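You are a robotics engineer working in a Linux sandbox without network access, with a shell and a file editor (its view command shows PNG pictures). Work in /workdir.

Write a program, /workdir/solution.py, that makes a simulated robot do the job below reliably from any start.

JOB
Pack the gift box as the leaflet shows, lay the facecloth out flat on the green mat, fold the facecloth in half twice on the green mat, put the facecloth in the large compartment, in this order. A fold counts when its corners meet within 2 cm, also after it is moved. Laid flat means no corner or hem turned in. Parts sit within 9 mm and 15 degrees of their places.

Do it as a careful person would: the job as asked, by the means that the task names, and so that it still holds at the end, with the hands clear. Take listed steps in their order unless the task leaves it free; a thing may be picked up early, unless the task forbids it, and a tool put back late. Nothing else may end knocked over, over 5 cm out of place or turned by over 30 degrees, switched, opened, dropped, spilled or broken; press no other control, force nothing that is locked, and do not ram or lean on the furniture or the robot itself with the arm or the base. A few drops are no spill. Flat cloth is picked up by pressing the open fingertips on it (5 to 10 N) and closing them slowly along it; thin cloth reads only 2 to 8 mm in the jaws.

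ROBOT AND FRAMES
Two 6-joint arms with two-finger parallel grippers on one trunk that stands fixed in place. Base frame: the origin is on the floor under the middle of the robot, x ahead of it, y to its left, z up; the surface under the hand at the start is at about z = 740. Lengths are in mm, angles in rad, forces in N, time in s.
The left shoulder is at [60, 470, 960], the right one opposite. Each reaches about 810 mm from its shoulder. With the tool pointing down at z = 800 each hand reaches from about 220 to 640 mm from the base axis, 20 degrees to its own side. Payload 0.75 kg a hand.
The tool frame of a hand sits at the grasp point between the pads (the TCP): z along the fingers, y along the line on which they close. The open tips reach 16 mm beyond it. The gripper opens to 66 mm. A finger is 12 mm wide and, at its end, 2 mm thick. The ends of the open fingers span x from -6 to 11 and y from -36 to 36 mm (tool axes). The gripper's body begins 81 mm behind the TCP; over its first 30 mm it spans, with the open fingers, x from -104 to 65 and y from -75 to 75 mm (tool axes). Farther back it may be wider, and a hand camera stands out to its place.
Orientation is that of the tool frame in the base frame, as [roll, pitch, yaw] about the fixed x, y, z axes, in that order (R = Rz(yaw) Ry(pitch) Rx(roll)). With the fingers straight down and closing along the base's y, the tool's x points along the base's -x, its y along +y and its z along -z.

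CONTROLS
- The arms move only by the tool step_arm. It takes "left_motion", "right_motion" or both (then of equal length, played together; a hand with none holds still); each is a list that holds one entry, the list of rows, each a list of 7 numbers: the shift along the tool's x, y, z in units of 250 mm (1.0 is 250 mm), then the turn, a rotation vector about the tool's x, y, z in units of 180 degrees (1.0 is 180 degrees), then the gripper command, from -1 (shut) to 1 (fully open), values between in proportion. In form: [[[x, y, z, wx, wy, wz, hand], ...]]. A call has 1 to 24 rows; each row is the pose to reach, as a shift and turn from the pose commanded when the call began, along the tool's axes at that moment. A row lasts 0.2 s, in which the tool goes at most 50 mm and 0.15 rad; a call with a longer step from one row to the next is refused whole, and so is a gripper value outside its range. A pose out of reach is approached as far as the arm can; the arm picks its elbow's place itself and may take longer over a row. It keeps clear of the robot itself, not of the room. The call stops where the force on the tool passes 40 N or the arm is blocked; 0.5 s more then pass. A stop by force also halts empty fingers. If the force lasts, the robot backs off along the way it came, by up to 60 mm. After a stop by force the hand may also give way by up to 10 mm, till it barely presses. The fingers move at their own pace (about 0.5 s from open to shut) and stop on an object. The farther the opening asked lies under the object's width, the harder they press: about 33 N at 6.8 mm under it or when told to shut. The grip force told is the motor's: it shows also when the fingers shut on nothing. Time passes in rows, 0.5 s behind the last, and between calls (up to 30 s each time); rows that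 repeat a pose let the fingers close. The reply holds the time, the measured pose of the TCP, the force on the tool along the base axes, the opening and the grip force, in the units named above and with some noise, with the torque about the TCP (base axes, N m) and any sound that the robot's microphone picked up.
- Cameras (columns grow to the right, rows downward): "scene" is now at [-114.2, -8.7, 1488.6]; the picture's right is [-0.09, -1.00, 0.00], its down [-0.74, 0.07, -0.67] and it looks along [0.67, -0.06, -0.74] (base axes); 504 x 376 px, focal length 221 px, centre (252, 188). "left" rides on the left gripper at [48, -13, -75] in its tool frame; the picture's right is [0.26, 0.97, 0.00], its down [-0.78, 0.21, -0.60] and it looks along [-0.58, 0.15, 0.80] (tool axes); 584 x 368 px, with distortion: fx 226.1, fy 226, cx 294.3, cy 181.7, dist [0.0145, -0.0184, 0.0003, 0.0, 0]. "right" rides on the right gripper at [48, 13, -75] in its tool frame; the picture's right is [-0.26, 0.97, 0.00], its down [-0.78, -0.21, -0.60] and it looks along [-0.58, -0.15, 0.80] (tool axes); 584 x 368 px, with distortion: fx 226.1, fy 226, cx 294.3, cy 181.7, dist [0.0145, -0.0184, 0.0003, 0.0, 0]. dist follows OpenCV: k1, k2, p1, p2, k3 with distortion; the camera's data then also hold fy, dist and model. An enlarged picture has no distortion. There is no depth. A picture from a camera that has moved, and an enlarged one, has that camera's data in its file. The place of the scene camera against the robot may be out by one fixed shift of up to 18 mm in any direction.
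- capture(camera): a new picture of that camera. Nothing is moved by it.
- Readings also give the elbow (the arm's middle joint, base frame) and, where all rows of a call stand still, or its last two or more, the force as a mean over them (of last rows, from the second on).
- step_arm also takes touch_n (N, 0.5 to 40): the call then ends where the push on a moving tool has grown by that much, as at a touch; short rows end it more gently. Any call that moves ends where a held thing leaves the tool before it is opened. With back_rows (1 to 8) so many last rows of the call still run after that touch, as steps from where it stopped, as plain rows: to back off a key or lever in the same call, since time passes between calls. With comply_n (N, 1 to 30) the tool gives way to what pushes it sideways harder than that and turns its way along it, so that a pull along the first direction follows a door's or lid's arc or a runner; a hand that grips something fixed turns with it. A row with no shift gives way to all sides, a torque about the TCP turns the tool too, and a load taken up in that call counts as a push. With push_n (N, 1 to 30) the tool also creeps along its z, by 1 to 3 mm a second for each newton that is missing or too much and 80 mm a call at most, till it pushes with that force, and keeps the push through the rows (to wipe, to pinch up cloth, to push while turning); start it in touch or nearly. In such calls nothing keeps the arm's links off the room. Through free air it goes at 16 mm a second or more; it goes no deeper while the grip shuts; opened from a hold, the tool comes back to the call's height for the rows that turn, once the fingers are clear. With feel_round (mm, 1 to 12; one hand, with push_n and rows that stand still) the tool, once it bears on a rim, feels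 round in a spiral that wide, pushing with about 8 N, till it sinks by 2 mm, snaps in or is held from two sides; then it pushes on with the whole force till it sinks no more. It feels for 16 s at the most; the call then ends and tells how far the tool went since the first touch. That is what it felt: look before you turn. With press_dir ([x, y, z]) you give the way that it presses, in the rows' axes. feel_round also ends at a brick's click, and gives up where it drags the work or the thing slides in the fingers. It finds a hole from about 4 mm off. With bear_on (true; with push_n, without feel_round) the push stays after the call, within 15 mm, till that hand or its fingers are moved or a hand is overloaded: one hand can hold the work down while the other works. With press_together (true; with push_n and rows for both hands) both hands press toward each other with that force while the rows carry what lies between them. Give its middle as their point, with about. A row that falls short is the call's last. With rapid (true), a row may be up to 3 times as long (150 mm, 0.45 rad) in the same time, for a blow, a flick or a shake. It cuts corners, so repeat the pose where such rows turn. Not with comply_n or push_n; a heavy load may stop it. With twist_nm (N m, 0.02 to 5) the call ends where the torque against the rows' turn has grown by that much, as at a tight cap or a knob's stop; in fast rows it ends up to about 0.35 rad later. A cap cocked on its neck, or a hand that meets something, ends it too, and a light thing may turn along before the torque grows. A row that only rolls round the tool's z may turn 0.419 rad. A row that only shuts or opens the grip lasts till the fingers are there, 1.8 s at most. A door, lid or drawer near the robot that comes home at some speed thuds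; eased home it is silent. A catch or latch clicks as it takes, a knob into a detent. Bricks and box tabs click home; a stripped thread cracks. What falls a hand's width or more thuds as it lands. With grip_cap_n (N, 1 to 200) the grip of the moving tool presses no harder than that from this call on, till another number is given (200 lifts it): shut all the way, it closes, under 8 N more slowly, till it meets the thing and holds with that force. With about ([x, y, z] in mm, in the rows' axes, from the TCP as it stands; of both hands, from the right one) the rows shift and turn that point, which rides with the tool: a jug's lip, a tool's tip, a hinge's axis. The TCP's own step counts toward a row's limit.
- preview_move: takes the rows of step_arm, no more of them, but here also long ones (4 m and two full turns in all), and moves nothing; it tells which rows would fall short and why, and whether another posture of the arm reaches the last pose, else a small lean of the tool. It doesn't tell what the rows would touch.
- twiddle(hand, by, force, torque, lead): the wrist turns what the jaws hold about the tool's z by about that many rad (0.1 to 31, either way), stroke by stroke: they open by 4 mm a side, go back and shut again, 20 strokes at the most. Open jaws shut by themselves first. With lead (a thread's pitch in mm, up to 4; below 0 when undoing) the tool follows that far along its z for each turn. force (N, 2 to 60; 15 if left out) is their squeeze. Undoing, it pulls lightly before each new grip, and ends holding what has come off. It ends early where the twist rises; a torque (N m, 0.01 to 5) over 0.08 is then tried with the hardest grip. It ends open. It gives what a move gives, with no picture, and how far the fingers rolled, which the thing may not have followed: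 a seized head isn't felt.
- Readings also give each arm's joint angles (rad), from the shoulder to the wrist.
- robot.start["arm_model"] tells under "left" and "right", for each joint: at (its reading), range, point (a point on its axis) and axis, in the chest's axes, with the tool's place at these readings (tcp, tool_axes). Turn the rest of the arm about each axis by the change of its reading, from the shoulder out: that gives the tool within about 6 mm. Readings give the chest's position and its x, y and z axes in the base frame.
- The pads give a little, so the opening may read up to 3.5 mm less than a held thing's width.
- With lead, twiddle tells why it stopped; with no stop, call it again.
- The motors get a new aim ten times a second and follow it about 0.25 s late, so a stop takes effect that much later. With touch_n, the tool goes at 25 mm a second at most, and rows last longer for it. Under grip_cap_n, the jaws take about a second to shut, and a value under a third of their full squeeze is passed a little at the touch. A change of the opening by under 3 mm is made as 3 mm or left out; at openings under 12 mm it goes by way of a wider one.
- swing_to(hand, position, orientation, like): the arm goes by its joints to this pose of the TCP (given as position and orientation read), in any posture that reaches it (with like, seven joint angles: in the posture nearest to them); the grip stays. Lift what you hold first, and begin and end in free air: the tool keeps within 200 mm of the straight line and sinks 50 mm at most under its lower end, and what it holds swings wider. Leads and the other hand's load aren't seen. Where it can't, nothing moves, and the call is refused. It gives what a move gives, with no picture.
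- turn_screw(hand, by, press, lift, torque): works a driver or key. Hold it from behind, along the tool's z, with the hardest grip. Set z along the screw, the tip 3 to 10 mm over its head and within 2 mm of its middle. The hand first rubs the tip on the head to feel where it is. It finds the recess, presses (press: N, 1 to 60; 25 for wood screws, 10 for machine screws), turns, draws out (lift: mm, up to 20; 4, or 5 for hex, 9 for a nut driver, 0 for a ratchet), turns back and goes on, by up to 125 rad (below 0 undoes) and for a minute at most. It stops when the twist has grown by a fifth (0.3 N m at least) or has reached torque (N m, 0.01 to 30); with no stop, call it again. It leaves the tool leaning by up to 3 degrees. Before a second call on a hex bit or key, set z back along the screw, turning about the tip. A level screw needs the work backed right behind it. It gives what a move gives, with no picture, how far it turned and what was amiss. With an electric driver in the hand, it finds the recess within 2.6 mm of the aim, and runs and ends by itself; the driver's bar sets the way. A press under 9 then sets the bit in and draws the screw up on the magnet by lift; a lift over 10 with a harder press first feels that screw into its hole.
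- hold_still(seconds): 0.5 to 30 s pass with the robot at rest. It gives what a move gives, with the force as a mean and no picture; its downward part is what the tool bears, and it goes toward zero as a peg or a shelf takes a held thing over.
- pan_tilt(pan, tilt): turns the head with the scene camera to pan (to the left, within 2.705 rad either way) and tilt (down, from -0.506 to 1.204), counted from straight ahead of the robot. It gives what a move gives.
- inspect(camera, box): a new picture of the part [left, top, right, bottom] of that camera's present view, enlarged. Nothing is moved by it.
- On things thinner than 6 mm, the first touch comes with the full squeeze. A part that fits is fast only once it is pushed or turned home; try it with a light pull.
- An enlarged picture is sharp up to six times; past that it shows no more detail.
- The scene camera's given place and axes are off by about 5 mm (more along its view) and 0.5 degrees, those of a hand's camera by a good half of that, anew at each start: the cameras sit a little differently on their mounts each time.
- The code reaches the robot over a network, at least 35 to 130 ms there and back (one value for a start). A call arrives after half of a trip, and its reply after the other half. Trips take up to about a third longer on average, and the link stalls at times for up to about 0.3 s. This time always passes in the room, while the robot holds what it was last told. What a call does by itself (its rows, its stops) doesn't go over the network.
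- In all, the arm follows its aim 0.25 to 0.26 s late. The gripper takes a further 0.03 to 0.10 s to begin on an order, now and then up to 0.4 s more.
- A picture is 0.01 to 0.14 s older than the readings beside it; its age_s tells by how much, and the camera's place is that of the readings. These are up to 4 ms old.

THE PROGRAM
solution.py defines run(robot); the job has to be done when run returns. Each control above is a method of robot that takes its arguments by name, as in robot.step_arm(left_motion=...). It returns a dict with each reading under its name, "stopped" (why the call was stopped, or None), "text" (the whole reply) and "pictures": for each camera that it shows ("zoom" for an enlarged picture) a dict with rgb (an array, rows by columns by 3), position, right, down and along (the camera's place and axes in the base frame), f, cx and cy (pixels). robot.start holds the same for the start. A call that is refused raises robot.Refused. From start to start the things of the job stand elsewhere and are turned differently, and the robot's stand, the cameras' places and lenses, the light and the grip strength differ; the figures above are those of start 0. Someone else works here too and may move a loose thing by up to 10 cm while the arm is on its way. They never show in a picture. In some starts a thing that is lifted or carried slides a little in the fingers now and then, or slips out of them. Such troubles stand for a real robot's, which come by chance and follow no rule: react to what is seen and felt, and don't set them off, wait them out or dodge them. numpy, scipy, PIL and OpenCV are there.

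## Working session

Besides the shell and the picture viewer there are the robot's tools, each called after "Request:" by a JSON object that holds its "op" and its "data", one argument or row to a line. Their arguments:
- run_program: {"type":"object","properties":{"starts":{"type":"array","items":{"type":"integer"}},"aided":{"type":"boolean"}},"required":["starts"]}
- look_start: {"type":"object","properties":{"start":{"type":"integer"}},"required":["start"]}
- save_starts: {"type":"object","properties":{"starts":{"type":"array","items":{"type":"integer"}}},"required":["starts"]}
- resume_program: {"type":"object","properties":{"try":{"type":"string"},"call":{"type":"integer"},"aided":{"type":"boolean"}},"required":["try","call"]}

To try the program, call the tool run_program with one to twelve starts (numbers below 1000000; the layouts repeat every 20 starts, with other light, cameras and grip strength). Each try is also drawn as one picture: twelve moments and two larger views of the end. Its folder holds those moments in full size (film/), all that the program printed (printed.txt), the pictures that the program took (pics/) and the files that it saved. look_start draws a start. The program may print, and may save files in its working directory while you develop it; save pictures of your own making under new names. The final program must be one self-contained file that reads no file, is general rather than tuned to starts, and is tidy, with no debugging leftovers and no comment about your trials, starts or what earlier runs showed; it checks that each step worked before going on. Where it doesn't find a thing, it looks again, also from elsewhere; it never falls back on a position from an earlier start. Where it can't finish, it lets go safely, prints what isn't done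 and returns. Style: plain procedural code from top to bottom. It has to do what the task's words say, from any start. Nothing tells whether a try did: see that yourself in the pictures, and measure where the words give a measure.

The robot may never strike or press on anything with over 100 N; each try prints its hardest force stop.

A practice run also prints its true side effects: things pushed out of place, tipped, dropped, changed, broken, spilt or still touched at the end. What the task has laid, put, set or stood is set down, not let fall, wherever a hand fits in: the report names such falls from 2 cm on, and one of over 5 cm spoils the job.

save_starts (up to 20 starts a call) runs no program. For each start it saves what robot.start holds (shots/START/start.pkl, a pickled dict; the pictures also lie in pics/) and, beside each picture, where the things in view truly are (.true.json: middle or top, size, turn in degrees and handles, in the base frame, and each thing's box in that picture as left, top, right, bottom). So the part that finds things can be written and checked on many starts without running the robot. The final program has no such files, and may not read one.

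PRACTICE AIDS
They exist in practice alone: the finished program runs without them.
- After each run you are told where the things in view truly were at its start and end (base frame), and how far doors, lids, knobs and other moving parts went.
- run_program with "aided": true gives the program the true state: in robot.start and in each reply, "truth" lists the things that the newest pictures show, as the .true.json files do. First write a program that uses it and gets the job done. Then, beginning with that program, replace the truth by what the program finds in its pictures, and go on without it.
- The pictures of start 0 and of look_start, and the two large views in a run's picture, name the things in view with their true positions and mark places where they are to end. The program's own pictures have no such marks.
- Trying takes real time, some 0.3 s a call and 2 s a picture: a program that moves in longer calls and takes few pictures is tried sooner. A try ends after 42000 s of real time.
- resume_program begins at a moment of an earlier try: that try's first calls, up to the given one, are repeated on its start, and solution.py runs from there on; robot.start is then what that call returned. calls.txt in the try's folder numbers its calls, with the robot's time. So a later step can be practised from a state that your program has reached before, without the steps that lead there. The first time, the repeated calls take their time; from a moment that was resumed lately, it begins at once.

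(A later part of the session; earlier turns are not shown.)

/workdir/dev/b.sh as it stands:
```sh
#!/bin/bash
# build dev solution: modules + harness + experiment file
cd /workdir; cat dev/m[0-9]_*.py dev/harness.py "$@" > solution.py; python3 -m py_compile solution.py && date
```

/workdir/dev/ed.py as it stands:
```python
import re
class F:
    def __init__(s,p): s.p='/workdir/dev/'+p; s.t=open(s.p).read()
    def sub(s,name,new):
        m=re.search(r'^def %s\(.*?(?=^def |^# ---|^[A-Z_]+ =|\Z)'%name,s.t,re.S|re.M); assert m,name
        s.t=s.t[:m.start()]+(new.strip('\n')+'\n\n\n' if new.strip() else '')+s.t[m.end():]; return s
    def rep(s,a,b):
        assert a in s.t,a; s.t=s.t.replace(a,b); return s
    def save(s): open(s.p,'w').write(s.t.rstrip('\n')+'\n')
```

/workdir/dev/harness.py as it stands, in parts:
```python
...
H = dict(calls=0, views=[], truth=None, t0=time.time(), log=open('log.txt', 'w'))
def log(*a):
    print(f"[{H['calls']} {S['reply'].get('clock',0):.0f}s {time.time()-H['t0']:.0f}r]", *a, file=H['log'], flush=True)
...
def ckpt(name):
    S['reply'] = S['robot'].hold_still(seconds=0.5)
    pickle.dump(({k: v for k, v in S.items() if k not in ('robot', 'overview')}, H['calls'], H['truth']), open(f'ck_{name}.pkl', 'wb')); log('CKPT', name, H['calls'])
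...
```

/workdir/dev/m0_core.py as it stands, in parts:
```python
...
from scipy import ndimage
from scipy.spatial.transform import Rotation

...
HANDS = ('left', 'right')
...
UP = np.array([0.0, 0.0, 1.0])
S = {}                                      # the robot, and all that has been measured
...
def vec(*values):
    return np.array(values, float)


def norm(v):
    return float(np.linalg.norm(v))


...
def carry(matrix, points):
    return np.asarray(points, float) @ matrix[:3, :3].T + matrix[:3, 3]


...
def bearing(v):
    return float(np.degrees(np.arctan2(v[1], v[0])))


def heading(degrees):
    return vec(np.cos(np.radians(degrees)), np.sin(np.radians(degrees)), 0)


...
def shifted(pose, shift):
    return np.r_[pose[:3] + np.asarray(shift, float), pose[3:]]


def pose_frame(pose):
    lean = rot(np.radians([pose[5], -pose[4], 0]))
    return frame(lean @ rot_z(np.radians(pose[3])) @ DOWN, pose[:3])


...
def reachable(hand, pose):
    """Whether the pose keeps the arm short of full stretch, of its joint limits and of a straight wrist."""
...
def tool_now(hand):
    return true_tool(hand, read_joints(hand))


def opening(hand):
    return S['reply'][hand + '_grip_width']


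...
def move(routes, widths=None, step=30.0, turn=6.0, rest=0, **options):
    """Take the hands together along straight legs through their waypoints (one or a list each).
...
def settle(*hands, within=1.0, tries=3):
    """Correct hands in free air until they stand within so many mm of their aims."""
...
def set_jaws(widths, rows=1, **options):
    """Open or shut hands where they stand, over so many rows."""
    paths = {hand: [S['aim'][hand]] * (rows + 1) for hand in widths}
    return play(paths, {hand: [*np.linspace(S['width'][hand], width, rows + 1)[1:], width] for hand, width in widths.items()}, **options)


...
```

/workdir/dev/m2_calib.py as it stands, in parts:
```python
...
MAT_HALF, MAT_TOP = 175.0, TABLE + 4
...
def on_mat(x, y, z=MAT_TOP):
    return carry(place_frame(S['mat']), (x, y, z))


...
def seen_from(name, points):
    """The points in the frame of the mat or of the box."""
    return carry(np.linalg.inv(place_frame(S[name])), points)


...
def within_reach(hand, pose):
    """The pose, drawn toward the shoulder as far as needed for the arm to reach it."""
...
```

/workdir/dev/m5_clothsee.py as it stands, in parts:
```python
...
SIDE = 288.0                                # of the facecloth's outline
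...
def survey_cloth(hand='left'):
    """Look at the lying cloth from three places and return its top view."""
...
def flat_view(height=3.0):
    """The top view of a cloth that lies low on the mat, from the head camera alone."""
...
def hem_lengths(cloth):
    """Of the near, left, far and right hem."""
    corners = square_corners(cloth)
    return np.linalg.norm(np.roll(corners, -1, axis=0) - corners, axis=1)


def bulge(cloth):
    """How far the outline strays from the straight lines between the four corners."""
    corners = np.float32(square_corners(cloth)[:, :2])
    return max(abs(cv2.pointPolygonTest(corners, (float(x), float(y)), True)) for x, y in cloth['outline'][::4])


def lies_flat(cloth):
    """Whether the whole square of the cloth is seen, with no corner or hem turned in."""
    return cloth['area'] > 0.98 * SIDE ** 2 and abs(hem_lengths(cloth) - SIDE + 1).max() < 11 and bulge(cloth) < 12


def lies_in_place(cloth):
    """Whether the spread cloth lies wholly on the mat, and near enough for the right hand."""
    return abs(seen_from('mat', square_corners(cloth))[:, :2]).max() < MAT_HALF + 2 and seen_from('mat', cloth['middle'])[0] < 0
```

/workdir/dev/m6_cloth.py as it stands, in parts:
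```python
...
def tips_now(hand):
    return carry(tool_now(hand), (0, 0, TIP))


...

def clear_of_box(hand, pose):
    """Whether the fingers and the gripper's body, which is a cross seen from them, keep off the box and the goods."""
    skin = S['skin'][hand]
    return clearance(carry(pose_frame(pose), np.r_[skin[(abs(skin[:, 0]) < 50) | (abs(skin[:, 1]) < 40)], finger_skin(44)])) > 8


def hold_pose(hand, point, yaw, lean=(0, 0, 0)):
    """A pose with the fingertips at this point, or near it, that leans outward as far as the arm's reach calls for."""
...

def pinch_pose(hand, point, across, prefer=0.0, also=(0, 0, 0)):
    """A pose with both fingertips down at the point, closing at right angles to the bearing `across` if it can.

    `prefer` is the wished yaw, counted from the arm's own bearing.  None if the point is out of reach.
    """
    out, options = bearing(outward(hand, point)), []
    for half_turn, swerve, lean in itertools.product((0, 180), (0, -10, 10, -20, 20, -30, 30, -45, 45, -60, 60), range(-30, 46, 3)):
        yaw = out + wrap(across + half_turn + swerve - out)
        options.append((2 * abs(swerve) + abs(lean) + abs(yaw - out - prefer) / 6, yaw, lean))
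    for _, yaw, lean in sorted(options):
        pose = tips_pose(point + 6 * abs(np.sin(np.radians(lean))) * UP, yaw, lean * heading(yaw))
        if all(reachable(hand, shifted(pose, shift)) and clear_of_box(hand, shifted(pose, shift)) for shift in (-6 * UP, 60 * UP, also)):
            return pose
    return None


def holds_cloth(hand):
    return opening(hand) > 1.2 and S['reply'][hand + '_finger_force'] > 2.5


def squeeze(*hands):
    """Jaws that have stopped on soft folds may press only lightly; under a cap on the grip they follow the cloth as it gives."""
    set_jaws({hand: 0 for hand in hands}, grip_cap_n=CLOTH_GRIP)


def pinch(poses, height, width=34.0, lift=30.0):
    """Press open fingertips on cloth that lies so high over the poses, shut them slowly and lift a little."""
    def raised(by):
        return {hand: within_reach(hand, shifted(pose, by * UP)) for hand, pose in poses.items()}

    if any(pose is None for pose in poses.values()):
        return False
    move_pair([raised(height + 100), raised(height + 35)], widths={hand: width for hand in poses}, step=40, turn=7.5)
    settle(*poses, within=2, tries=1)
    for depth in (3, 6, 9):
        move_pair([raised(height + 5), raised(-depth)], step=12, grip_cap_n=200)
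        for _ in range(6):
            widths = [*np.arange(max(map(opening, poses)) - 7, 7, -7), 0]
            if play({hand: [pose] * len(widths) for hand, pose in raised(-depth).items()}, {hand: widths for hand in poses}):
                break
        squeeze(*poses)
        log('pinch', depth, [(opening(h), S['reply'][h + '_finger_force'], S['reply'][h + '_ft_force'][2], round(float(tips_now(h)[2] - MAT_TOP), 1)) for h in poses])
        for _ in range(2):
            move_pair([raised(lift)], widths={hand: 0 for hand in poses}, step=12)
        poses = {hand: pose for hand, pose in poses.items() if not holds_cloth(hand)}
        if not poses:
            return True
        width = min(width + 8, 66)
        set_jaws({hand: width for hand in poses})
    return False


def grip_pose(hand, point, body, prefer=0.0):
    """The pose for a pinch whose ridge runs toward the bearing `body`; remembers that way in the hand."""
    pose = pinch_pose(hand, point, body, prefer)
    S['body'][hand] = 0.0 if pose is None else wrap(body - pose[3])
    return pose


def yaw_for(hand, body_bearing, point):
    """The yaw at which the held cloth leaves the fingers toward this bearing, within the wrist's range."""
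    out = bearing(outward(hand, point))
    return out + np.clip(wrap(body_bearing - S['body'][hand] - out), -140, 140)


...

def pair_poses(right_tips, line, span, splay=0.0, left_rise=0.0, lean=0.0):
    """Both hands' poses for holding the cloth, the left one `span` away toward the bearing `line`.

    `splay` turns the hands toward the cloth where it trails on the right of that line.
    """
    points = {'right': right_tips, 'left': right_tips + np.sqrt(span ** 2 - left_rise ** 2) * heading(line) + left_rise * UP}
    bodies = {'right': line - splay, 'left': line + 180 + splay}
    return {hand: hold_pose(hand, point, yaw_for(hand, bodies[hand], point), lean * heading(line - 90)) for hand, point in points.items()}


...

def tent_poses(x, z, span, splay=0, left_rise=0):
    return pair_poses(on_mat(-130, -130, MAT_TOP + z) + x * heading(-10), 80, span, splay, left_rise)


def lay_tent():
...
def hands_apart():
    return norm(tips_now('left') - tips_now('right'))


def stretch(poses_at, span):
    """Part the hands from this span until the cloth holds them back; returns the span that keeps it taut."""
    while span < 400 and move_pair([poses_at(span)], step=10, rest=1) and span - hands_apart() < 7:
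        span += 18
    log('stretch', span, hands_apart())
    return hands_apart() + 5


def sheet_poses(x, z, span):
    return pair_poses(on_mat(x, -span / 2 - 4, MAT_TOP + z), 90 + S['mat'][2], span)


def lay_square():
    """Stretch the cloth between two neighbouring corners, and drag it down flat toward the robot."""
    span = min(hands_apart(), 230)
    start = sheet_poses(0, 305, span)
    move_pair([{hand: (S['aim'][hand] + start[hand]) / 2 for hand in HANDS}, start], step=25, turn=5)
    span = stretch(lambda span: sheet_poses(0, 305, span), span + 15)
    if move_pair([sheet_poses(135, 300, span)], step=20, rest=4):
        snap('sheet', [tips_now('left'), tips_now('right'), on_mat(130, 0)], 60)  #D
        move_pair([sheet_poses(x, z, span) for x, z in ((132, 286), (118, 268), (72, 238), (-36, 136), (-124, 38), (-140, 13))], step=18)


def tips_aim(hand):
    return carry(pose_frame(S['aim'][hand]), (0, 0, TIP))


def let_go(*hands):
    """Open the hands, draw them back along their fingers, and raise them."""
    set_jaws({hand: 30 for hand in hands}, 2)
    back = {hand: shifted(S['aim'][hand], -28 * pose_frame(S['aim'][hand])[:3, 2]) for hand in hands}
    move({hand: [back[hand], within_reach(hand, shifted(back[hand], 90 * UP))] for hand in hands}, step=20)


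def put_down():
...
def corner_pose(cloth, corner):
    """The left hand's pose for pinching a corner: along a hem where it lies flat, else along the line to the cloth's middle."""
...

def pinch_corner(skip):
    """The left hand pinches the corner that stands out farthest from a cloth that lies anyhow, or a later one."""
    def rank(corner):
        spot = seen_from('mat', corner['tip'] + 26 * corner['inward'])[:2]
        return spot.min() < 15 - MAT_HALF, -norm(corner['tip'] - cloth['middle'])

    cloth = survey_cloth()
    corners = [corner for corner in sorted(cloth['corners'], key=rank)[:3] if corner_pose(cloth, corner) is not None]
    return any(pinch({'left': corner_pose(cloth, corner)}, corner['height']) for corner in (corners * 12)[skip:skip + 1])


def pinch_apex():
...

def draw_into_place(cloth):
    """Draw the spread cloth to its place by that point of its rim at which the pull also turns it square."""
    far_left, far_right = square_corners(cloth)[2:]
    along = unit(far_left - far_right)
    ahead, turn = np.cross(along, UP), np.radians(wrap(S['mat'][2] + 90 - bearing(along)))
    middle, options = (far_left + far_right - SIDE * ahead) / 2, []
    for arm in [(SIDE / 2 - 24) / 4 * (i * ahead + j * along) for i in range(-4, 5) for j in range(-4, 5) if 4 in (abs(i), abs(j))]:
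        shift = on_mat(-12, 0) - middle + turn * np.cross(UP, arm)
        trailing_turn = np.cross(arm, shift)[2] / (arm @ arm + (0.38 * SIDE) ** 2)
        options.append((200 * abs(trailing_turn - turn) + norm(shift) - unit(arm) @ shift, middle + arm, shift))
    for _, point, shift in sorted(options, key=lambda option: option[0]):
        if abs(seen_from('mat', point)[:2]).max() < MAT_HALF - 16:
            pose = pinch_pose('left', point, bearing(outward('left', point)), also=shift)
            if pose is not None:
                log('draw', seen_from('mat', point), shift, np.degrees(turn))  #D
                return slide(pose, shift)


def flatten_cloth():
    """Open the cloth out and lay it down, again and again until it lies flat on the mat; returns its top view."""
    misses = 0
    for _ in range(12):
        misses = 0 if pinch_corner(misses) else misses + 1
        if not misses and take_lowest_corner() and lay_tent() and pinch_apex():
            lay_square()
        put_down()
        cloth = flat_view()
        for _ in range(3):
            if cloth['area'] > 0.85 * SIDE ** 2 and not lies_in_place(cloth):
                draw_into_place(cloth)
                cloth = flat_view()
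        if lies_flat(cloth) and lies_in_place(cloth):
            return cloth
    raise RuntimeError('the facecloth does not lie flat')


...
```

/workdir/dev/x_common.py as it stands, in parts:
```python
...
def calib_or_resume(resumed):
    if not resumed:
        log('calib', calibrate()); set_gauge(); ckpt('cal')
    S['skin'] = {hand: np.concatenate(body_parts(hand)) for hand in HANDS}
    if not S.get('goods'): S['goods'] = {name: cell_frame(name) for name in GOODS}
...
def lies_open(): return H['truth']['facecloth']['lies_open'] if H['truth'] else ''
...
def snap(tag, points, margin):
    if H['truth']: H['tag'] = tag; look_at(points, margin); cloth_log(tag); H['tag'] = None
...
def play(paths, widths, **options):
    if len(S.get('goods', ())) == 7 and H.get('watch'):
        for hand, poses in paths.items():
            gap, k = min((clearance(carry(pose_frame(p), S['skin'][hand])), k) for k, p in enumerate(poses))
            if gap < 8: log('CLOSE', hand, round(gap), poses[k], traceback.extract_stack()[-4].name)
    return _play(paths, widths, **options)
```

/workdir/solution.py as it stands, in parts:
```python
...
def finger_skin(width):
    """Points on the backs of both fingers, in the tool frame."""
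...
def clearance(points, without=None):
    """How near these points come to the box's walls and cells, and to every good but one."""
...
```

```bash
cd /workdir; cat dev/m1_vision.py dev/m2_calib.py
```

```text
# ---------------------------------------------------------------- pictures

def told_camera(picture):
    u, _, vt = np.linalg.svd(np.stack([picture['right'], picture['down'], picture['along']], axis=1))
    return frame(u @ vt, picture['position'])


def camera_frame(view, errors=None):
    """Where the camera of a view truly was, given the calibrated errors of the head or of its arm."""
    name = view['name']
    if name == 'scene':
        errors = S['scene_error'] if errors is None else errors
        return frame(rot(errors[3:]) @ view['told'][:3, :3], view['told'][:3, 3] + errors[:3])
    errors = S['errors'][name] if errors is None else errors
    return true_tool(name, view['joints'], errors) @ frame(rot(errors[14:]), errors[11:14]) @ S['camera'][name]


def make_view(name, picture):
    view = dict(name=name, rgb=picture['rgb'], told=told_camera(picture), dist=picture.get('dist'),
                focal=vec(picture['f'], picture.get('fy', picture['f'])), centre=vec(picture['cx'], picture['cy']) - 0.5)
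    if name != 'scene':
        view['joints'] = model_joints(name, view['told'] @ np.linalg.inv(S['camera'][name]))
        view['width'] = opening(name)
    view['frame'] = camera_frame(view)
    return view


def look(name):
    S['whole'][name] = make_view(name, S['robot'].capture(camera=name)['pictures'][name])
    return S['whole'][name]


def look_at(points, margin=20.0, name='scene'):
    """An enlarged picture of these points and their surroundings."""
    whole = dict(S['whole'][name])
    if name != 'scene':
        whole['joints'] = read_joints(name)
    whole['frame'] = camera_frame(whole)
    points = np.atleast_2d(points)
    pixels = project(whole, points)
    pad = margin * whole['focal'][0] / norm(points.mean(0) - whole['frame'][:3, 3])
    size = vec(*whole['rgb'].shape[1::-1])
    box = [*np.clip(pixels.min(0) - pad, 0, size - 30), *np.clip(pixels.max(0) + pad, 30, size)]
    return make_view(name, S['robot'].inspect(camera=name, box=[int(round(edge)) for edge in box])['pictures']['zoom'])


def project(view, points, camera=None):
    """Pixel coordinates of points; those behind the camera land far outside the picture."""
    camera = view['frame'] if camera is None else camera
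    local = (np.asarray(points, float) - camera[:3, 3]) @ camera[:3, :3]
    flat = local[..., :2] / np.maximum(local[..., 2:], 1e-3)
    if view['dist'] is not None:
        k1, k2, p1, p2, k3 = view['dist']
        x, y = np.clip(flat[..., 0], -3, 3), np.clip(flat[..., 1], -3, 3)
        r2 = np.minimum(x * x + y * y, 2.8)
        gain = 1 + r2 * (k1 + r2 * (k2 + r2 * k3))
        flat = np.stack([x * gain + 2 * p1 * x * y + p2 * (r2 + 2 * x * x), y * gain + 2 * p2 * x * y + p1 * (r2 + 2 * y * y)], -1)
    return np.clip(flat * view['focal'] + view['centre'], -5000, 5000)


def sight_lines(view, pixels):
    """Unit directions from the camera through these pixels."""
    flat = (np.asarray(pixels, float) - view['centre']) / view['focal']
    if view['dist'] is not None:
        flat = cv2.undistortPoints(flat.reshape(-1, 1, 2), np.eye(3), np.array(view['dist'], float)).reshape(flat.shape)
    return unit(np.concatenate([flat, np.ones_like(flat[..., :1])], -1) @ view['frame'][:3, :3].T)


def on_level(view, pixels, z):
    """Where the sight lines through these pixels meet the level z."""
    eye, lines = view['frame'][:3, 3], sight_lines(view, pixels)
    return eye + lines * (z - eye[2]) / lines[..., 2:]


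def sample(image, pixels):
    """The image at fractional pixels of any array shape; zero outside it."""
    flat = np.asarray(pixels, np.float32).reshape(-1, 2)
    padded = np.zeros((-(-len(flat) // 1024) * 1024, 2), np.float32)
    padded[:len(flat)] = flat
    values = cv2.remap(np.asarray(image, np.float32), padded.reshape(-1, 1024, 2), None, cv2.INTER_LINEAR)
    return values.reshape(len(padded), -1)[:len(flat)].reshape(np.shape(pixels)[:-1] + image.shape[2:])


def in_picture(view, pixels, border=2):
    return np.all((pixels > border) & (pixels < vec(*view['rgb'].shape[1::-1]) - 1 - border), axis=-1)


def level_grid(x_range, y_range, z, pitch):
    """Points of a level grid, indexed [x, y]."""
    x, y = np.meshgrid(np.arange(*x_range, pitch), np.arange(*y_range, pitch), indexing='ij')
    return np.stack([x, y, np.full_like(x, z, dtype=float)], -1)


def blur(image, sigma):
    return cv2.GaussianBlur(np.asarray(image, np.float32), (0, 0), sigma)


def along_segments(segments, pitch):
    """Points along the segments, short of their ends, with the direction at each."""
    points, directions = [], []
    for a, b in np.array(segments, float):
        count = max(2, int(norm(b - a) / pitch))
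        points += [a + (b - a) * (k + 0.5) / count for k in range(count)]
        directions += [unit(b - a)] * count
    return np.array(points), np.array(directions)


def cross_sections(view, image, points, directions, offsets):
    """The image across the model's edges: pixels, normals and one profile per point."""
    pixels = project(view, points)
    along = unit(project(view, points + directions) - pixels)
    normals = along[:, ::-1] * (-1, 1)
    across = pixels[:, None] + normals[:, None] * offsets[:, None]
    return pixels, normals, sum(sample(image, across + k * along[:, None]) for k in (-1.5, 0, 1.5)) / 3


def peaks(response, offsets, weights=1.0):
    """Offset and height of the best inner maximum in each row of the response."""
    inner = (response[:, 1:-1] >= response[:, :-2]) & (response[:, 1:-1] > response[:, 2:])
    best = ((response * weights)[:, 1:-1] * inner).argmax(1) + 1
    rows = np.arange(len(best))
    before, top, after = (response[rows, best + k] for k in (-1, 0, 1))
    fraction = np.clip(0.5 * (before - after) / np.minimum(before - 2 * top + after, -1e-9), -1, 1)
    return offsets[best] + fraction * (offsets[1] - offsets[0]), top * inner[rows, best - 1]


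def finger_points(width):
    """Corner points of the two fingers in the tool frame, at this opening."""
    shape = vec(*[(x, y + width / 2, z) for z, xs, thick in FINGER for x in xs for y in (0, thick)])
    return shape, shape * (1, -1, 1)


def body_parts(hand='right'):
    """Points on a gripper's camera, wrist and body, in the tool frame."""
    camera = carry(S['camera'][hand], np.concatenate([level_grid((-21, 22), (-21, 22), z, 14).reshape(-1, 3) for z in (0, -25)]))
    wrist = np.array([45 * heading(angle) - z * UP for angle in range(0, 360, 30) for z in (130, 160, 190, 220)])
    return camera, wrist, np.concatenate([level_grid((-104, 66), (-75, 76), z, 18.75).reshape(-1, 3) for z in (-81, -111)])


def hull_mask(view, points, grow=0, camera=None):
    mask = np.zeros(view['rgb'].shape[:2], np.uint8)
    outline = cv2.convexHull(np.round(project(view, points, camera) * 8).astype(np.int32))
    cv2.fillConvexPoly(mask, outline, 1, shift=3)
    if grow:
        cv2.polylines(mask, [outline], True, 1, 2 * grow, shift=3)
    return mask > 0


def clear_of_fingers(view, margin=10):
    """The pixels that a hand camera's own fingers leave free."""
    clear = np.ones(view['rgb'].shape[:2], bool)
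    if view['name'] != 'scene':
        for finger in finger_points(view['width']):
            clear &= ~hull_mask(view, finger, margin, camera_mount(view['name']))
    return clear


def log_colour(view, sigma=0.7):
    return np.log(blur(view['rgb'], sigma) + 8)


def greenness(view, sigma=0.7):
    """log(green / red): high on the mat, near zero on wood and cloth, low on the red box."""
    colour = log_colour(view, sigma)
    return colour[..., 1] - colour[..., 0]


def search_places(scorings, centre, reach, yaws, pitch=4.0):
    """Try a model at every place around `centre`; returns scores [yaw, x, y] and the places.

    A scoring is (view, image, model points, weights): the image is summed over the points.
    """
    count = int(reach / pitch)
    scores = np.zeros((len(yaws), 2 * count + 1, 2 * count + 1), np.float32)
    for view, image, points, weights in scorings:
        pad = int(np.hypot(points[:, 0], points[:, 1]).max() / pitch) + 2
        half = (count + pad + 0.5) * pitch
        for z in np.unique(points[:, 2]):
            grid = level_grid(*[(c - half + pitch / 2, c + half) for c in centre[:2]], z, pitch)
            layer, chosen = sample(image, project(view, grid)), points[:, 2] == z
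            for k, yaw in enumerate(yaws):
                cells = np.round(points[chosen] @ rot_z(np.radians(yaw)).T / pitch).astype(int) + pad
                for (i, j, _), weight in zip(cells, weights[chosen]):
                    scores[k] += weight * layer[i:i + 2 * count + 1, j:j + 2 * count + 1]
    offsets = np.arange(-count, count + 1) * pitch
    return scores, (np.asarray(yaws, float), centre[0] + offsets, centre[1] + offsets)


def best_place(scores, axes):
    k, i, j = np.unravel_index(scores.argmax(), scores.shape)
    return vec(axes[1][i], axes[2][j], axes[0][k]), float(scores[k, i, j])


def camera_mount(hand):
    errors = S['errors'][hand]
    return frame(rot(errors[14:]), errors[11:14]) @ S['camera'][hand]


def camera_pose(hand, eye, target, yaw, dip=17.0):
    """The hand pose that puts its camera at `eye`, with the target `dip` degrees off the fingers' line toward their gap."""
    mount, turn = camera_mount(hand)[:3, 3], rot_z(np.radians(yaw)) @ DOWN
    gaze, wanted = turn @ unit(vec(-np.tan(np.radians(dip)), -mount[1] / 91, 1)), unit(target - eye)
    turn = rot(unit(np.cross(gaze, wanted)) * np.arccos(np.clip(gaze @ wanted, -1, 1))) @ turn
    return frame_pose(hand, frame(turn, eye - turn @ mount))


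def free_margin(hand, pose, points):
    """By how many pixels the points would keep off the picture's edge and the open fingers."""
    view = dict(S['whole'][hand], width=66.0)
    if 'room' not in S['whole'][hand]:
        S['whole'][hand]['room'] = ndimage.distance_transform_edt(np.pad(clear_of_fingers(view, 4), 1))[1:-1, 1:-1]
    return float(sample(S['whole'][hand]['room'], project(view, points, pose_frame(pose) @ camera_mount(hand))).min())


# ---------------------------------------------------------------- mat, box and calibration

MAT_HALF, MAT_TOP = 175.0, TABLE + 4
BOX_LONG, BOX_WIDE, BOX_TOP, BOX_FLOOR, WALL = 167.5, 103.5, TABLE + 40, TABLE + 3, 3.0
DIVIDER_TOP, DIVIDER_X = TABLE + 36, (30.5, 99.5)
ARM_DOUBT = np.r_[np.radians([1.2, 0.6, 0.6, 3, 3, 3]), 5, 5, 3, np.radians([0.3, 0.3]), 2, 2, 2, np.radians([0.3] * 3)]
SCENE_DOUBT = np.r_[10, 10, 10, np.radians([0.5] * 3)]


def rectangle(half_x, half_y, z):
    """The sides of a level rectangle, anticlockwise."""
    corners = [(half_x, -half_y, z), (half_x, half_y, z), (-half_x, half_y, z), (-half_x, -half_y, z)]
    return list(zip(corners, corners[1:] + corners[:1]))


def place_frame(place):
    """The frame of a thing that lies flat at [x, y, yaw]; its z stays that of the room."""
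    return flat_frame(place[0], place[1], 0, place[2])


def find_mat(view, near=(450, 130), reach=260):
    """Rough place of the mat: a green square with no green round it."""
    inside, outside = (along_segments(rectangle(MAT_HALF + d, MAT_HALF + d, MAT_TOP), 25)[0] for d in (-8, 8))
    green = np.clip((greenness(view, 1.0) - 0.25) * 5, -1, 1)
    weights = np.r_[np.ones(len(inside)), -np.ones(len(outside))] / (2 * len(inside))
    return best_place(*search_places([(view, green, np.r_[inside, outside], weights)], near, reach, np.arange(-24, 25, 1.5)))


def find_box(view, near=(450, -170), reach=260):
    """Rough place of the box: red walls round a floor that is not red."""
    walls = np.concatenate([along_segments(rectangle(BOX_LONG - 2, BOX_WIDE - 2, z), 20)[0] for z in (TABLE + 12, TABLE + 32)])
    floor = level_grid((-100, 20), (-50, 51), BOX_FLOOR, 25).reshape(-1, 3)
    red = np.clip((-greenness(view, 1.0) - 0.35) * 3, 0, 1)
    weights = np.r_[np.full(len(walls), 1 / len(walls)), np.full(len(floor), -1 / len(floor))]
    return best_place(*search_places([(view, red, np.r_[walls, floor], weights)], near, reach, np.arange(-30, 31, 1.5)))


def landmark_edges(name, eye):
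    """Edges of the mat or box as (kind, points, directions) in its frame, as seen from `eye` in that frame.

    A step edge has the green of the mat, or the red of the box, on its left as seen from the eye.
    """
    if name == 'mat':
        lines = [pair for g in range(-150, 151, 50)
                 for pair in (((g, -150, MAT_TOP), (g, 150, MAT_TOP)), ((-150, g, MAT_TOP), (150, g, MAT_TOP)))]
        return [('grid', *along_segments(lines, 10)), ('green', *along_segments(rectangle(MAT_HALF, MAT_HALF, MAT_TOP), 10))]
    outer, inner = (BOX_LONG, BOX_WIDE), (BOX_LONG - WALL, BOX_WIDE - WALL)
    steps = []
    for k, (a, b) in enumerate(rectangle(*outer, BOX_TOP)):
        from_outside = np.cross(np.subtract(b, a), eye - a)[2] < 0
        steps.append(rectangle(*inner, BOX_TOP)[k][::-1] if from_outside else (a, b))
    side = BOX_WIDE - WALL - 3
    dividers = [((x, -side, DIVIDER_TOP), (x, side, DIVIDER_TOP)) for x in DIVIDER_X]
    dividers += [((DIVIDER_X[0] + 4, y, DIVIDER_TOP), (DIVIDER_X[1] - 4, y, DIVIDER_TOP)) for y in (-50.75, 0, 50.75)]
    dividers += [((DIVIDER_X[1] + 4, y, DIVIDER_TOP), (BOX_LONG - 8, y, DIVIDER_TOP)) for y in (-33.8, 33.8)]
    return [('red', *along_segments(steps, 8)), ('divider', *along_segments(dividers, 8))]


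def match_landmark(view, name, place, search):
    """Look `search` pixels to either side of the landmark's edges: (points, pixels, normals) of those found."""
    matrix = place_frame(place)
    if 'colour' not in view:
        view['colour'], view['clear'] = np.dstack([blur(view['rgb'][..., 1], 0.7), greenness(view)]), clear_of_fingers(view)
    offsets = np.arange(-search - 4, search + 4.1, 0.5)
    inner, found = offsets[8:-8], []
    for kind, points, directions in landmark_edges(name, carry(np.linalg.inv(matrix), view['frame'][:3, 3])):
        pixels, normals, profile = cross_sections(view, view['colour'], carry(matrix, points), directions @ matrix[:3, :3].T, offsets)
        level, tint = np.log(profile[..., 0] + 8), profile[..., 1]
        left, right = tint[:, 1:-15], tint[:, 15:-1]
        if kind in ('grid', 'divider'):
            response = level[:, 8:-8] - np.maximum(level[:, 1:-15], level[:, 15:-1])
            if kind == 'grid':
                response *= np.minimum(left, right) > 0.2
            shape = profile[:, 8:-8, 0] * (response > 0.03)
        else:
            sense = 1 if kind == 'green' else -1
            response = sense * (left - right) * (sense * left > 0.3) * (sense * right < 0.45) / 5
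            shape = abs(profile[:, 10:-6, 0] - profile[:, 6:-10, 0]) * (response > 0.05)
        offset, height = peaks(shape * np.maximum(response, 0) ** 0.25, inner)
        pixels = pixels + normals * offset[:, None]
        good = (height > 0) & in_picture(view, pixels, 6) & (sample(view['clear'], pixels) > 0.9)
        if kind in ('grid', 'divider') and search > 9:
            good[:] = False
        found.append((points[good], pixels[good], normals[good]))
    return [np.concatenate(parts) for parts in zip(*found)]


def edge_gaps(view, camera, place, match):
    points, pixels, normals = match
    return np.sum((project(view, carry(place_frame(place), points), camera) - pixels) * normals, axis=1)


def robust_fit(gaps, start, doubt, scale, centre=None, rounds=4):
    """Gauss-Newton fit with Cauchy weights on the gaps and a normal prior on the parameters."""
    x = np.array(start, float)
    centre = x.copy() if centre is None else centre
    for _ in range(rounds):
        base = gaps(x)
        slopes = np.stack([(gaps(x + 1e-3 * doubt[k] * np.eye(len(x))[k]) - base) / 1e-3 for k in range(len(x))], axis=1)
        weights = 1 / (scale ** 2 + base ** 2)
        x = x - doubt * np.linalg.solve(slopes.T * weights @ slopes + np.eye(len(x)), slopes.T @ (weights * base) + (x - centre) / doubt)
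    return x


def align_view(view, names, spread):
    """Match a view with the landmarks from a rough camera pose; keeps the matches in the view."""
    told = view['frame']
    pivot = (told @ np.linalg.inv(S['camera'][view['name']]))[:3, 3] if view['name'] != 'scene' else told[:3, 3]

    def moved(x):
        return frame(rot(x[3:]), pivot - rot(x[3:]) @ pivot + x[:3]) @ told

    x = np.zeros(6)
    for search in [s for s in (45, 32, 22, 14, 9, 6, 4, 3) if s <= spread]:
        view['matches'] = {name: match_landmark(view, name, S[name], search) for name in names}
        x = robust_fit(lambda x: np.concatenate([edge_gaps(view, moved(x), S[name], m) for name, m in view['matches'].items()]),
                       x, np.r_[[4.0] * 3, [0.03] * 3], search / 3, np.zeros(6), 3)
        view['frame'] = moved(x)
    gaps = np.concatenate([edge_gaps(view, view['frame'], S[name], m) for name, m in view['matches'].items()])
    return int(np.sum(abs(gaps) < 1)), len(gaps)


def adjust(views):
    """Fit both arms, the head camera, the mat and the box to the matches of all views at once."""
    def unpack(x):
        return dict(left=x[:17], right=x[17:34], scene=x[34:40], mat=x[40:43], box=x[43:46])

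    def gaps(x):
        values, result = unpack(x), []
        for view in views:
            camera = camera_frame(view, values[view['name']])
            result += [edge_gaps(view, camera, values[name], match) for name, match in view['matches'].items()]
        return np.concatenate(result)

    start = np.r_[S['errors']['left'], S['errors']['right'], S['scene_error'], S['mat'], S['box']]
    doubt = np.r_[ARM_DOUBT, ARM_DOUBT, SCENE_DOUBT, [100.0] * 6]
    for scale in (6.0, 1.0):
        start = robust_fit(gaps, start, doubt, scale, np.r_[np.zeros(40), start[40:]], 3)
    values = unpack(start)
    S.update(errors={hand: values[hand] for hand in HANDS}, scene_error=values['scene'], mat=values['mat'], box=values['box'])
    for view in views:
        view['frame'] = camera_frame(view)
    return float(np.median(abs(gaps(start))))


def on_mat(x, y, z=MAT_TOP):
    return carry(place_frame(S['mat']), (x, y, z))


def in_box(x, y, z=BOX_FLOOR):
    return carry(place_frame(S['box']), (x, y, z))


def seen_from(name, points):
    """The points in the frame of the mat or of the box."""
    return carry(np.linalg.inv(place_frame(S[name])), points)


def mat_corners(beyond=0.0, z=MAT_TOP):
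    return np.array([on_mat(x * (MAT_HALF + beyond), y * (MAT_HALF + beyond), z) for x in (-1, 1) for y in (-1, 1)])


def look_at_box():
    return look_at([in_box(x, y, z) for x in (-BOX_LONG, BOX_LONG) for y in (-BOX_WIDE, BOX_WIDE) for z in (TABLE, BOX_TOP + 55)], 30)


def follow(name, view):
    """Fit the mat or the box anew to a view of the head camera, in case it has been moved; False if it is not seen."""
    for place in (S[name], None):
        if place is None:
            view = look_at([S[name] * (1, 1, 0) + (x, y, TABLE) for x in (-280, 280) for y in (-280, 280)], 0)
            place = dict(mat=find_mat, box=find_box)[name](view, S[name], 130)[0]
        for search in (14, 9, 5, 3):
            match = match_landmark(view, name, place, search)
            place = robust_fit(lambda x: edge_gaps(view, view['frame'], x, match), place, vec(10, 10, 3), search / 4, rounds=3)
        close = np.sum(abs(edge_gaps(view, view['frame'], place, match)) < 0.8)
        log(name, place - S[name], close, len(match[0]))
        if close > max(45, 0.55 * len(match[0])):
            S[name] = place if norm(place - S[name]) > 0.8 else S[name]
            return True
    return False


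def within_reach(hand, pose):
    """The pose, drawn toward the shoulder as far as needed for the arm to reach it."""
    pose = np.array(pose, float)
    for _ in range(40):
        if reachable(hand, pose):
            break
        pose[:2] += 10 * unit(S['shoulder'][hand][:2] - pose[:2])
    return pose


def calibrate():
    """Find the mat and the box, then fit the errors of both arms and all cameras to pictures of them."""
    for hand in HANDS:
        pin_command(hand)
    park(*HANDS)
    for pan, tilt in ((-0.1, 0.8), (0.15, 0.9), (-0.3, 0.9)):
        S['reply'] = S['robot'].pan_tilt(pan=pan, tilt=tilt)
        S['mat'], score = find_mat(look('scene'))
        if score > 0.4:
            break
    else:
        raise RuntimeError('the green mat was not found')
    S['box'] = vec(S['mat'][0], S['mat'][1] - 310, 0)
    views = [look_at(mat_corners(), 35)]
    align_view(views[0], ['mat'], 22)
    adjust(views)
    S['box'], score = find_box(look_at([(200, -450, TABLE), (700, 100, TABLE), (200, 100, TABLE), (700, -450, TABLE)]))
    if score < 0.25:
        raise RuntimeError('the gift box was not found')
    views.append(look_at_box())
    align_view(views[1], ['box'], 14)
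    adjust(views)
    stations = {
        'left': [pose_at(on_mat(-120, 0, TABLE + 240), 0), pose_at(on_mat(-170, -90, TABLE + 140), 25),
                 pose_at(on_mat(-190, 90, TABLE + 110), -10, 20, 70), pose_at(on_mat(-60, 140, TABLE + 130), -90),
                 pose_at(on_mat(70, 130, TABLE + 140), -150), pose_at(on_mat(30, -40, TABLE + 170), -45, 25),
                 pose_at(on_mat(-150, 30, TABLE + 380), -20, 10)],
        'right': [pose_at(on_mat(-150, -190, TABLE + 230), 55, 10), pose_at(on_mat(-160, -110, TABLE + 140), 25, 25, 60),
                  pose_at(on_mat(-90, -170, TABLE + 130), 115, 20, 60), pose_at(in_box(10, 0, TABLE + 160), 10, 10),
                  pose_at(in_box(-40, 50, TABLE + 190), -70), pose_at(in_box(-190, -30, TABLE + 190), 15),
                  pose_at(in_box(-30, -190, TABLE + 230), 90)]}
    for hand in HANDS:
        taken = 0
        for station in stations[hand]:
            station = within_reach(hand, station)
            go(hand, [shifted(S['aim'][hand], max(0, station[2] - S['aim'][hand][2]) * UP), station] if taken else station)
            view = look(hand)
            names = ['mat'] if hand == 'left' or taken == 0 else ['mat', 'box']
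            close, found = align_view(view, names, (45, 22, 14, 9)[min(taken, 3)])
            if close > max(50, 0.6 * found):
                views.append(view)
                adjust(views)
                taken += 1
                S['aim'][hand] = frame_pose(hand, tool_now(hand))
        if taken < 4:
            raise RuntimeError(f'the {hand} hand could not be calibrated')
        park(hand)
    for view in views:
        align_view(view, list(view['matches']), 4)
    for name in ('scene', *HANDS):
        tints = np.concatenate([np.diff(log_colour(view), axis=2)[hull_mask(view, mat_corners(-10)) & view['clear']]
                                for view in views if view['name'] == name])
        S['mat_tint'][name] = np.median(tints[tints[:, 0] > np.percentile(tints[:, 0], 40)], axis=0)
    return adjust(views)
```

```bash
cd /workdir; cat runs/0[23]*/log.txt | grep STOP | sed 's/^\[[^]]*\] //; s/[0-9.]\+/N/g' | sort | uniq -c | sort -rn | head -12; sed -n 1,60p dev/m4_goods.py; cat dev/sheet.py dev/t31.py
```

```text
     36 STOP step_arm stopped in row N (left hand): the held thing left the tool; the commanded pose is now the measured one
      7 STOP step_arm stopped in row N (left hand): the force on the tool passed its limit at N N (the readings are from after the stop) (hand on the other arm); the commanded pose is now the measured one
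      5 STOP step_arm stopped in row N (left hand): the force on the tool passed its limit at N N (the readings are from after the stop); the commanded pose is now the measured one
      4 STOP step_arm stopped in row N (right hand): the held thing left the tool; the commanded pose is now the measured one
      1 STOP step_arm stopped in row N (left hand): the arm was blocked (arm near the robot's body); the commanded pose is now the measured one


# ---------------------------------------------------------------- packing the goods

PAD = 8.0                                   # the middle of a grip lies this far beyond the TCP
CARTON_GRIP = 12.0                          # N
RIM = BOX_TOP - BOX_FLOOR


def finger_skin(width):
    """Points on the backs of both fingers, in the tool frame."""
    knots = vec(*[(z, *xs, thick) for z, xs, thick in FINGER[::-1]])
    points = []
    for z in np.linspace(knots[0, 0], TIP, 15):
        low, high, thick = (np.interp(z, knots[:, 0], knots[:, k]) for k in (1, 2, 3))
        points += [(x, side * (width / 2 + y), z) for x in (low, (low + high) / 2, high) for y in (thick / 2, thick) for side in (-1, 1)]
    return np.array(points)


def clearance(points, without=None):
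    """How near these points come to the box's walls and cells, and to every good but one."""
    local = seen_from('box', points) - (0, 0, TABLE)
    inside = -distance_to_block(local - (-67.5, 0, 0), vec(97, BOX_WIDE - WALL, 500))
    gaps = [np.maximum(distance_to_block(local, vec(BOX_LONG, BOX_WIDE, BOX_TOP - TABLE)), inside)]
    gaps += [distance_to_good(name, place, points) for name, place in S['goods'].items() if name != without]
    return min(gap.min() for gap in gaps)


def grip_frame(name, side, lean, depth):
    """The tool's frame in a good's frame: closing across this side (0 or 1), leaning, so deep under the top."""
    turn = rot_z(np.pi / 2 * (1 - side)) @ rot_y(-np.radians(lean)) @ DOWN
    return frame(turn, (GOODS[name]['size'][2] / 2 - depth) * UP - PAD * turn[:, 2])


def grip_cost(name, tool, width, lift):
    """What speaks against the right hand's coming down by `lift` to this tool frame, with its fingers so far apart."""
    pose = frame_pose('right', tool)
    if not all(reachable('right', shifted(pose, z * UP)) for z in (-3, lift)):
        return np.inf
    skins = carry(tool, finger_skin(width)), carry(tool, S['skin']['right'])
    fingers, body = (min(clearance(points, name), points[:, 2].min() - TABLE) for points in skins)
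    if fingers < 0.5 or body < 3:
        return np.inf
    q = joints_for('right', pose)
    return 8 * max(0, 7 - fingers) + 2 * max(0, 18 - body) + 5 * abs(q[5]) + 8 * abs(q[3]) + 60 * max(0, 0.75 - q[2])


def hides_foot(name, goal, grip):
    """Whether the gripper's body would hide the foot of a good above this goal from the head camera."""
    foot = carry(goal, (0, 0, -GOODS[name]['size'][2] / 2))
    sight = foot + np.arange(60, 300, 10)[:, None] * unit(S['whole']['scene']['frame'][:3, 3] - foot)
    return distance_to_block(carry(np.linalg.inv(goal @ grip), sight) - (-20, 0, -96), vec(85, 60, 15)).min() < 12


def turned(place, degrees):
    return place @ frame(rot_z(np.radians(degrees)), (0, 0, 0))


def travel_height(load=60.0):
    """The height at which the hand passes over everything, with this much hanging under it."""
# usage: sheet.py runs(comma) tagregex width cols [starts]  -> v/a.png ; pictures from data.pkl
import sys,glob,pickle,re,numpy as np
from PIL import Image, ImageDraw
import os
if os.path.exists('/workdir/v/a.png'): os.remove('/workdir/v/a.png')
run,rx,w,cols=sys.argv[1],sys.argv[2],int(sys.argv[3]),int(sys.argv[4])
dirs=[d for r in run.split(',') for d in sorted(glob.glob(f'/workdir/runs/{r}_start*'),key=lambda d:int(re.findall(r'start(\d+)',d)[0]))]
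if len(sys.argv)>5: dirs=[d for d in dirs if re.findall(r'start(\d+)',d)[0] in sys.argv[5].split(',')]
rows=[]
for d in dirs:
    try: D=pickle.load(open(d+'/data.pkl','rb'))
    except Exception: continue
    ims=[]
    for v in D['views']:
        if v['tag'] and re.fullmatch(rx,v['tag']):
            i=Image.fromarray(v['view']['rgb']); s=min(w/i.width,w*0.8/i.height); i=i.resize((int(i.width*s),int(i.height*s)),Image.LANCZOS)
            ImageDraw.Draw(i).text((3,3),f"{d.split('start')[1]} {v['tag']} c{v['call']}",fill=(255,0,255)); ims.append(i)
    if ims: rows.append(ims)
if cols<0: flat=[i for r in rows for i in r]; cols=-cols; rows=[flat]
rows=[r[k:k+cols] for r in rows for k in range(0,len(r),cols)]
if not rows: rows=[[Image.new('RGB',(50,20))]]
hs=[max(i.height for i in r) for r in rows]
W=Image.new('RGB',(w*cols,sum(hs))); y=0
for r,h in zip(rows,hs):
    for k,i in enumerate(r): W.paste(i,(k*w,y))
    y+=h
W.save('/workdir/v/a.png'); print(W.size)
from gd import *
for d in sorted(glob.glob('/workdir/runs/%s_start*'%sys.argv[1])):
    for v in load(d):
        if v['tag'] in sys.argv[2].split(','):
            S['mat']=v['mat']; c=seen_from('mat',v['truth']['facecloth']['own_corners'])-(0,0,MAT_TOP); c=c[np.lexsort((c[:,1],c[:,2]>100))]
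            print(d[-2:],v['tag'],v['call'],c.round().astype(int).tolist(),[(seen_from('mat',carry(v['tools'][h],(0,0,16)))-(0,0,MAT_TOP)).round().astype(int).tolist() for h in ('right','left')] if v['tag']=='sheet' else v['truth']['facecloth']['lies_open'])
```

```bash
cd /workdir/dev; cp m6_cloth.py m6_cloth.035.bak; cat > /tmp/e.py <<'EOF'
from ed import F
f=F('m6_cloth.py')
f.sub('slide','').sub('draw_into_place','')
f.sub('clear_of_box','''def has_room(hand, pose):
    """Whether the fingers and the gripper's body, which is a cross seen from them, keep off the box, the goods and the other hand."""
    skin, other = S['skin'][hand], HANDS[hand == 'left']
    points = carry(pose_frame(pose), np.r_[skin[(abs(skin[:, 0]) < 50) | (abs(skin[:, 1]) < 40)], finger_skin(44)])
    return clearance(points) > 8 and distance.cdist(points, carry(tool_now(other), S['skin'][other])).min() > 35
''')
f.rep("def pinch_pose(hand, point, across, prefer=0.0, also=(0, 0, 0)):","def pinch_pose(hand, point, across):")
f.rep('''closing at right angles to the bearing `across` if it can.

    `prefer` is the wished yaw, counted from the arm's own bearing.  None if the point is out of reach.
    """''','''closing at right angles to the bearing `across` if it can; or None."""''')
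f.rep("abs(yaw - out - prefer) / 6","abs(yaw - out) / 6")
f.rep("if all(reachable(hand, shifted(pose, shift)) and clear_of_box(hand, shifted(pose, shift)) for shift in (-6 * UP, 60 * UP, also)):",
      "if all(reachable(hand, shifted(pose, z * UP)) and has_room(hand, shifted(pose, z * UP)) for z in (-6, 60)):")
f.rep("def grip_pose(hand, point, body, prefer=0.0):","def grip_pose(hand, point, body):").rep("pinch_pose(hand, point, body, prefer)","pinch_pose(hand, point, body)")
f.sub('pinch','''def slipped():
    return 'left the tool' in (S['reply']['stopped'] or '')


def pinch(poses, height, width=34.0, lift=30.0):
    """Press open fingertips on cloth that lies so high over the poses, shut them slowly and lift a little."""
    def raised(by):
        return {hand: within_reach(hand, shifted(pose, by * UP)) for hand, pose in poses.items()}

    if any(pose is None for pose in poses.values()):
        return False
    if not move_hands([raised(height + 100), raised(height + 35)], widths={hand: width for hand in poses}, step=40, turn=7.5):
        return False
    settle(*poses, within=2, tries=1)
    for depth in (3, 6, 9):
        pressed = move_hands([raised(height + 5), raised(-depth)], step=12, grip_cap_n=200)
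        for _ in range(6 * pressed):
            widths = [*np.arange(max(map(opening, poses)) - 7, 7, -7), 0]
            pressed = play({hand: [pose] * len(widths) for hand, pose in raised(-depth).items()}, {hand: widths for hand in poses})
            if not slipped():
                break
        if not pressed:
            return False
        squeeze(*poses)
        log('pinch', depth, [(opening(h), S['reply'][h + '_finger_force'], S['reply'][h + '_ft_force'][2], round(float(tips_now(h)[2] - MAT_TOP), 1)) for h in poses])  #D
        for _ in range(2):
            move_hands([raised(lift)], widths={hand: 0 for hand in poses}, step=12)
        poses = {hand: pose for hand, pose in poses.items() if not holds_cloth(hand)}
        if not poses:
            return True
        width = min(width + 8, 66)
        set_jaws({hand: width for hand in poses})
    return False
''')
f.sub('pair_poses','''def pair_poses(left_tips, right_tips, line, splay=0.0):
    """Both hands' poses for holding the cloth, which runs from the right one toward the bearing `line`.

    `splay` turns the hands toward the cloth where it trails on the right of that line.
    """
    holds = zip(HANDS, (left_tips, right_tips), (line + 180 + splay, line - splay))
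    return {hand: hold_pose(hand, point, yaw_for(hand, body, point)) for hand, point, body in holds}
''')
f.sub('move_pair','''def move_hands(path, **options):
    """Take the hands through a list of poses for each of them."""
    return move({hand: [poses[hand] for poses in path] for hand in path[0]}, **options)


def move_pair(path, **options):
    """True if both hands went through these poses and still hold the cloth."""
    return move_hands(path, **options) and all(map(holds_cloth, path[0]))
''')
f.sub('tent_poses','''def tent_poses(x, z, span, splay=0, left_rise=0):
    right = on_mat(-130, -130, MAT_TOP + z) + x * heading(-10)
    return pair_poses(right + np.sqrt(span ** 2 - left_rise ** 2) * heading(80) + left_rise * UP, right, 80, splay)
''')
f.sub('sheet_poses','''def sheet_poses(x, z, span):
    """Both hands across the mat, `span` apart; x and z are one value for both, or the left hand's and the right one's."""
    x, z = np.broadcast_to(x, 2), np.broadcast_to(z, 2)
    half = np.sqrt(span ** 2 - np.ptp(x) ** 2 - np.ptp(z) ** 2) / 2
    return pair_poses(on_mat(x[0], half - 4, MAT_TOP + z[0]), on_mat(x[1], -half - 4, MAT_TOP + z[1]), 90 + S['mat'][2])


def far_corners():
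    """How far ahead on the mat the far hem ends on the left and on the right."""
    H['ftag'] = 'held'  #D
    outline = seen_from('mat', np.insert(flat_view()['outline'], 2, MAT_TOP, axis=1))
    H['ftag'] = 'flat'  #D
    left, right = (outline[abs(outline[:, 1] - y) < 20, 0].max(initial=0) for y in (85, -85))
    return (left + right) / 2 + vec(0.7, -0.7) * (left - right)
''')
f.sub('lay_square','''def lay_square():
    """Stretch the cloth between two neighbouring corners and drag it down toward the robot, till its far hem lands in place."""
    span, hanging = min(hands_apart(), 230), vec(270, 258)
    start = sheet_poses(0, 305, span)
    move_pair([{hand: (S['aim'][hand] + start[hand]) / 2 for hand in HANDS}, start], step=25, turn=5)
    span = stretch(lambda span: sheet_poses(0, 305, span), span + 15)
    for attempt in range(4):
        if not move_pair([sheet_poses(x, hanging + 32, span) for x in (60, 140)], step=20, rest=4):
            return
        snap('sheet', [tips_now('left'), tips_now('right'), on_mat(130, 0)], 60)  #D
        path = [(137, hanging + 16), (123, hanging - 2), (77, hanging - 32), (100 - hanging / 2, hanging / 2), (143 - hanging, 38), (127 - hanging, 13)]
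        if not move_pair([sheet_poses(x, z, span) for x, z in path], step=18):
            return
        short = 127 - far_corners()
        log('LAY', attempt, hanging, 'short', short)  #D
        if abs(short).max() < 14 or attempt == 3 or short.max() > 110:
            break
        move_pair([sheet_poses(x, z, span) for x, z in ((-90, 90), (-20, 220))], step=25)
        hanging = np.clip(hanging - 0.85 * short, 190, 280)
    set_jaws({hand: 30 for hand in HANDS}, 2)
    move({hand: [shifted(S['aim'][hand], z * UP - x * heading(S['mat'][2])) for x, z in ((36, 0), (46, 25))] for hand in HANDS}, step=12)
''')
f.sub('pinch_corner','''def pinch_corner(skip):
    """The left hand pinches the corner of the lying cloth that promises best, or a later one."""
    def rank(corner):
        spot = corner['tip'] + 26 * corner['inward']
        awkward = seen_from('mat', spot)[:2].min() < 15 - MAT_HALF or spot[0] < 250
        return awkward, corner['doubt'] if cloth['area'] > 0.5 * SIDE ** 2 else -norm(corner['tip'] - cloth['middle'])

    cloth = survey_cloth()
    corners = [corner for corner in sorted(cloth['corners'], key=rank)[:4] if corner_pose(cloth, corner) is not None]
    return any(pinch({'left': corner_pose(cloth, corner)}, corner['height']) for corner in (corners * 12)[skip:skip + 1])
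''')
f.rep('''        cloth = flat_view()
        for _ in range(3):
            if cloth['area'] > 0.85 * SIDE ** 2 and not lies_in_place(cloth):
                draw_into_place(cloth)
                cloth = flat_view()
''','''        cloth = flat_view()
''')
f.save()
F('m0_core.py').rep("from scipy.spatial.transform import Rotation","from scipy.spatial import distance").save()
F('m5_clothsee.py').rep("cloth['area'] > 0.98 * SIDE ** 2 and abs(hem_lengths(cloth) - SIDE + 1).max() < 11 and bulge(cloth) < 12","cloth['area'] > 0.985 * SIDE ** 2 and abs(hem_lengths(cloth) - SIDE + 1.5).max() < 12.5 and bulge(cloth) < 14").rep("< MAT_HALF + 2 and seen_from('mat', cloth['middle'])[0] < 0","< MAT_HALF + 10 and seen_from('mat', cloth['middle'])[0] < 0").save()
EOF
python3 /tmp/e.py; grep -n "Rotation" m[0-9]*.py; cat > x17.py <<'EOF'
def experiment(resumed):
    calib_or_resume(resumed); H['watch'] = True; H['limit'] = 400; out = []
    try:
        for k in range(6):
            cloth = flatten_cloth(); log('ACCEPT', lies_open()); ckpt('fine%d' % k); out.append(lies_open())
    finally: print(out)
EOF
cd ..; dev/b.sh dev/x_common.py dev/x17.py
```

```text
m0_core.py:12:from scipy.spatial.transform import Rotation
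m3_goodsee.py:162:        result[:, :3, :3] = Rotation.from_rotvec(changes[:, 3:] * doubt[3:] @ axes.T).as_matrix() @ place[:3, :3]
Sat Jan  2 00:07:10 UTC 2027Traceback (most recent call last):
  File "/tmp/e.py", line 1, in <module>
    from ed import F
ModuleNotFoundError: No module named 'ed'
```

```bash
cd /workdir/dev; sed -i 's/F(.m0_core.py.).rep("from scipy.spatial.transform import Rotation","from scipy.spatial import distance")/F("m0_core.py").rep("from scipy.spatial.transform import Rotation","from scipy.spatial import distance\\nfrom scipy.spatial.transform import Rotation")/' /tmp/e.py; PYTHONPATH=. python3 /tmp/e.py; sed -n 8,14p m0_core.py; cd ..; dev/b.sh dev/x_common.py dev/x17.py; grep -n "distance\b" dev/m[0-9]*.py | head
```

```text
import cv2
import numpy as np
from scipy import ndimage
from scipy.spatial import distance
from scipy.spatial.transform import Rotation

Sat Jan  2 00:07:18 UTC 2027
dev/m0_core.py:12:from scipy.spatial import distance
dev/m3_goodsee.py:49:def good_edges(name, distance):
dev/m3_goodsee.py:53:        graze = np.degrees(np.arccos(half[0] / max(distance, half[0])))
dev/m6_cloth.py:26:    return clearance(points) > 8 and distance.cdist(points, carry(tool_now(other), S['skin'][other])).min() > 35
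```

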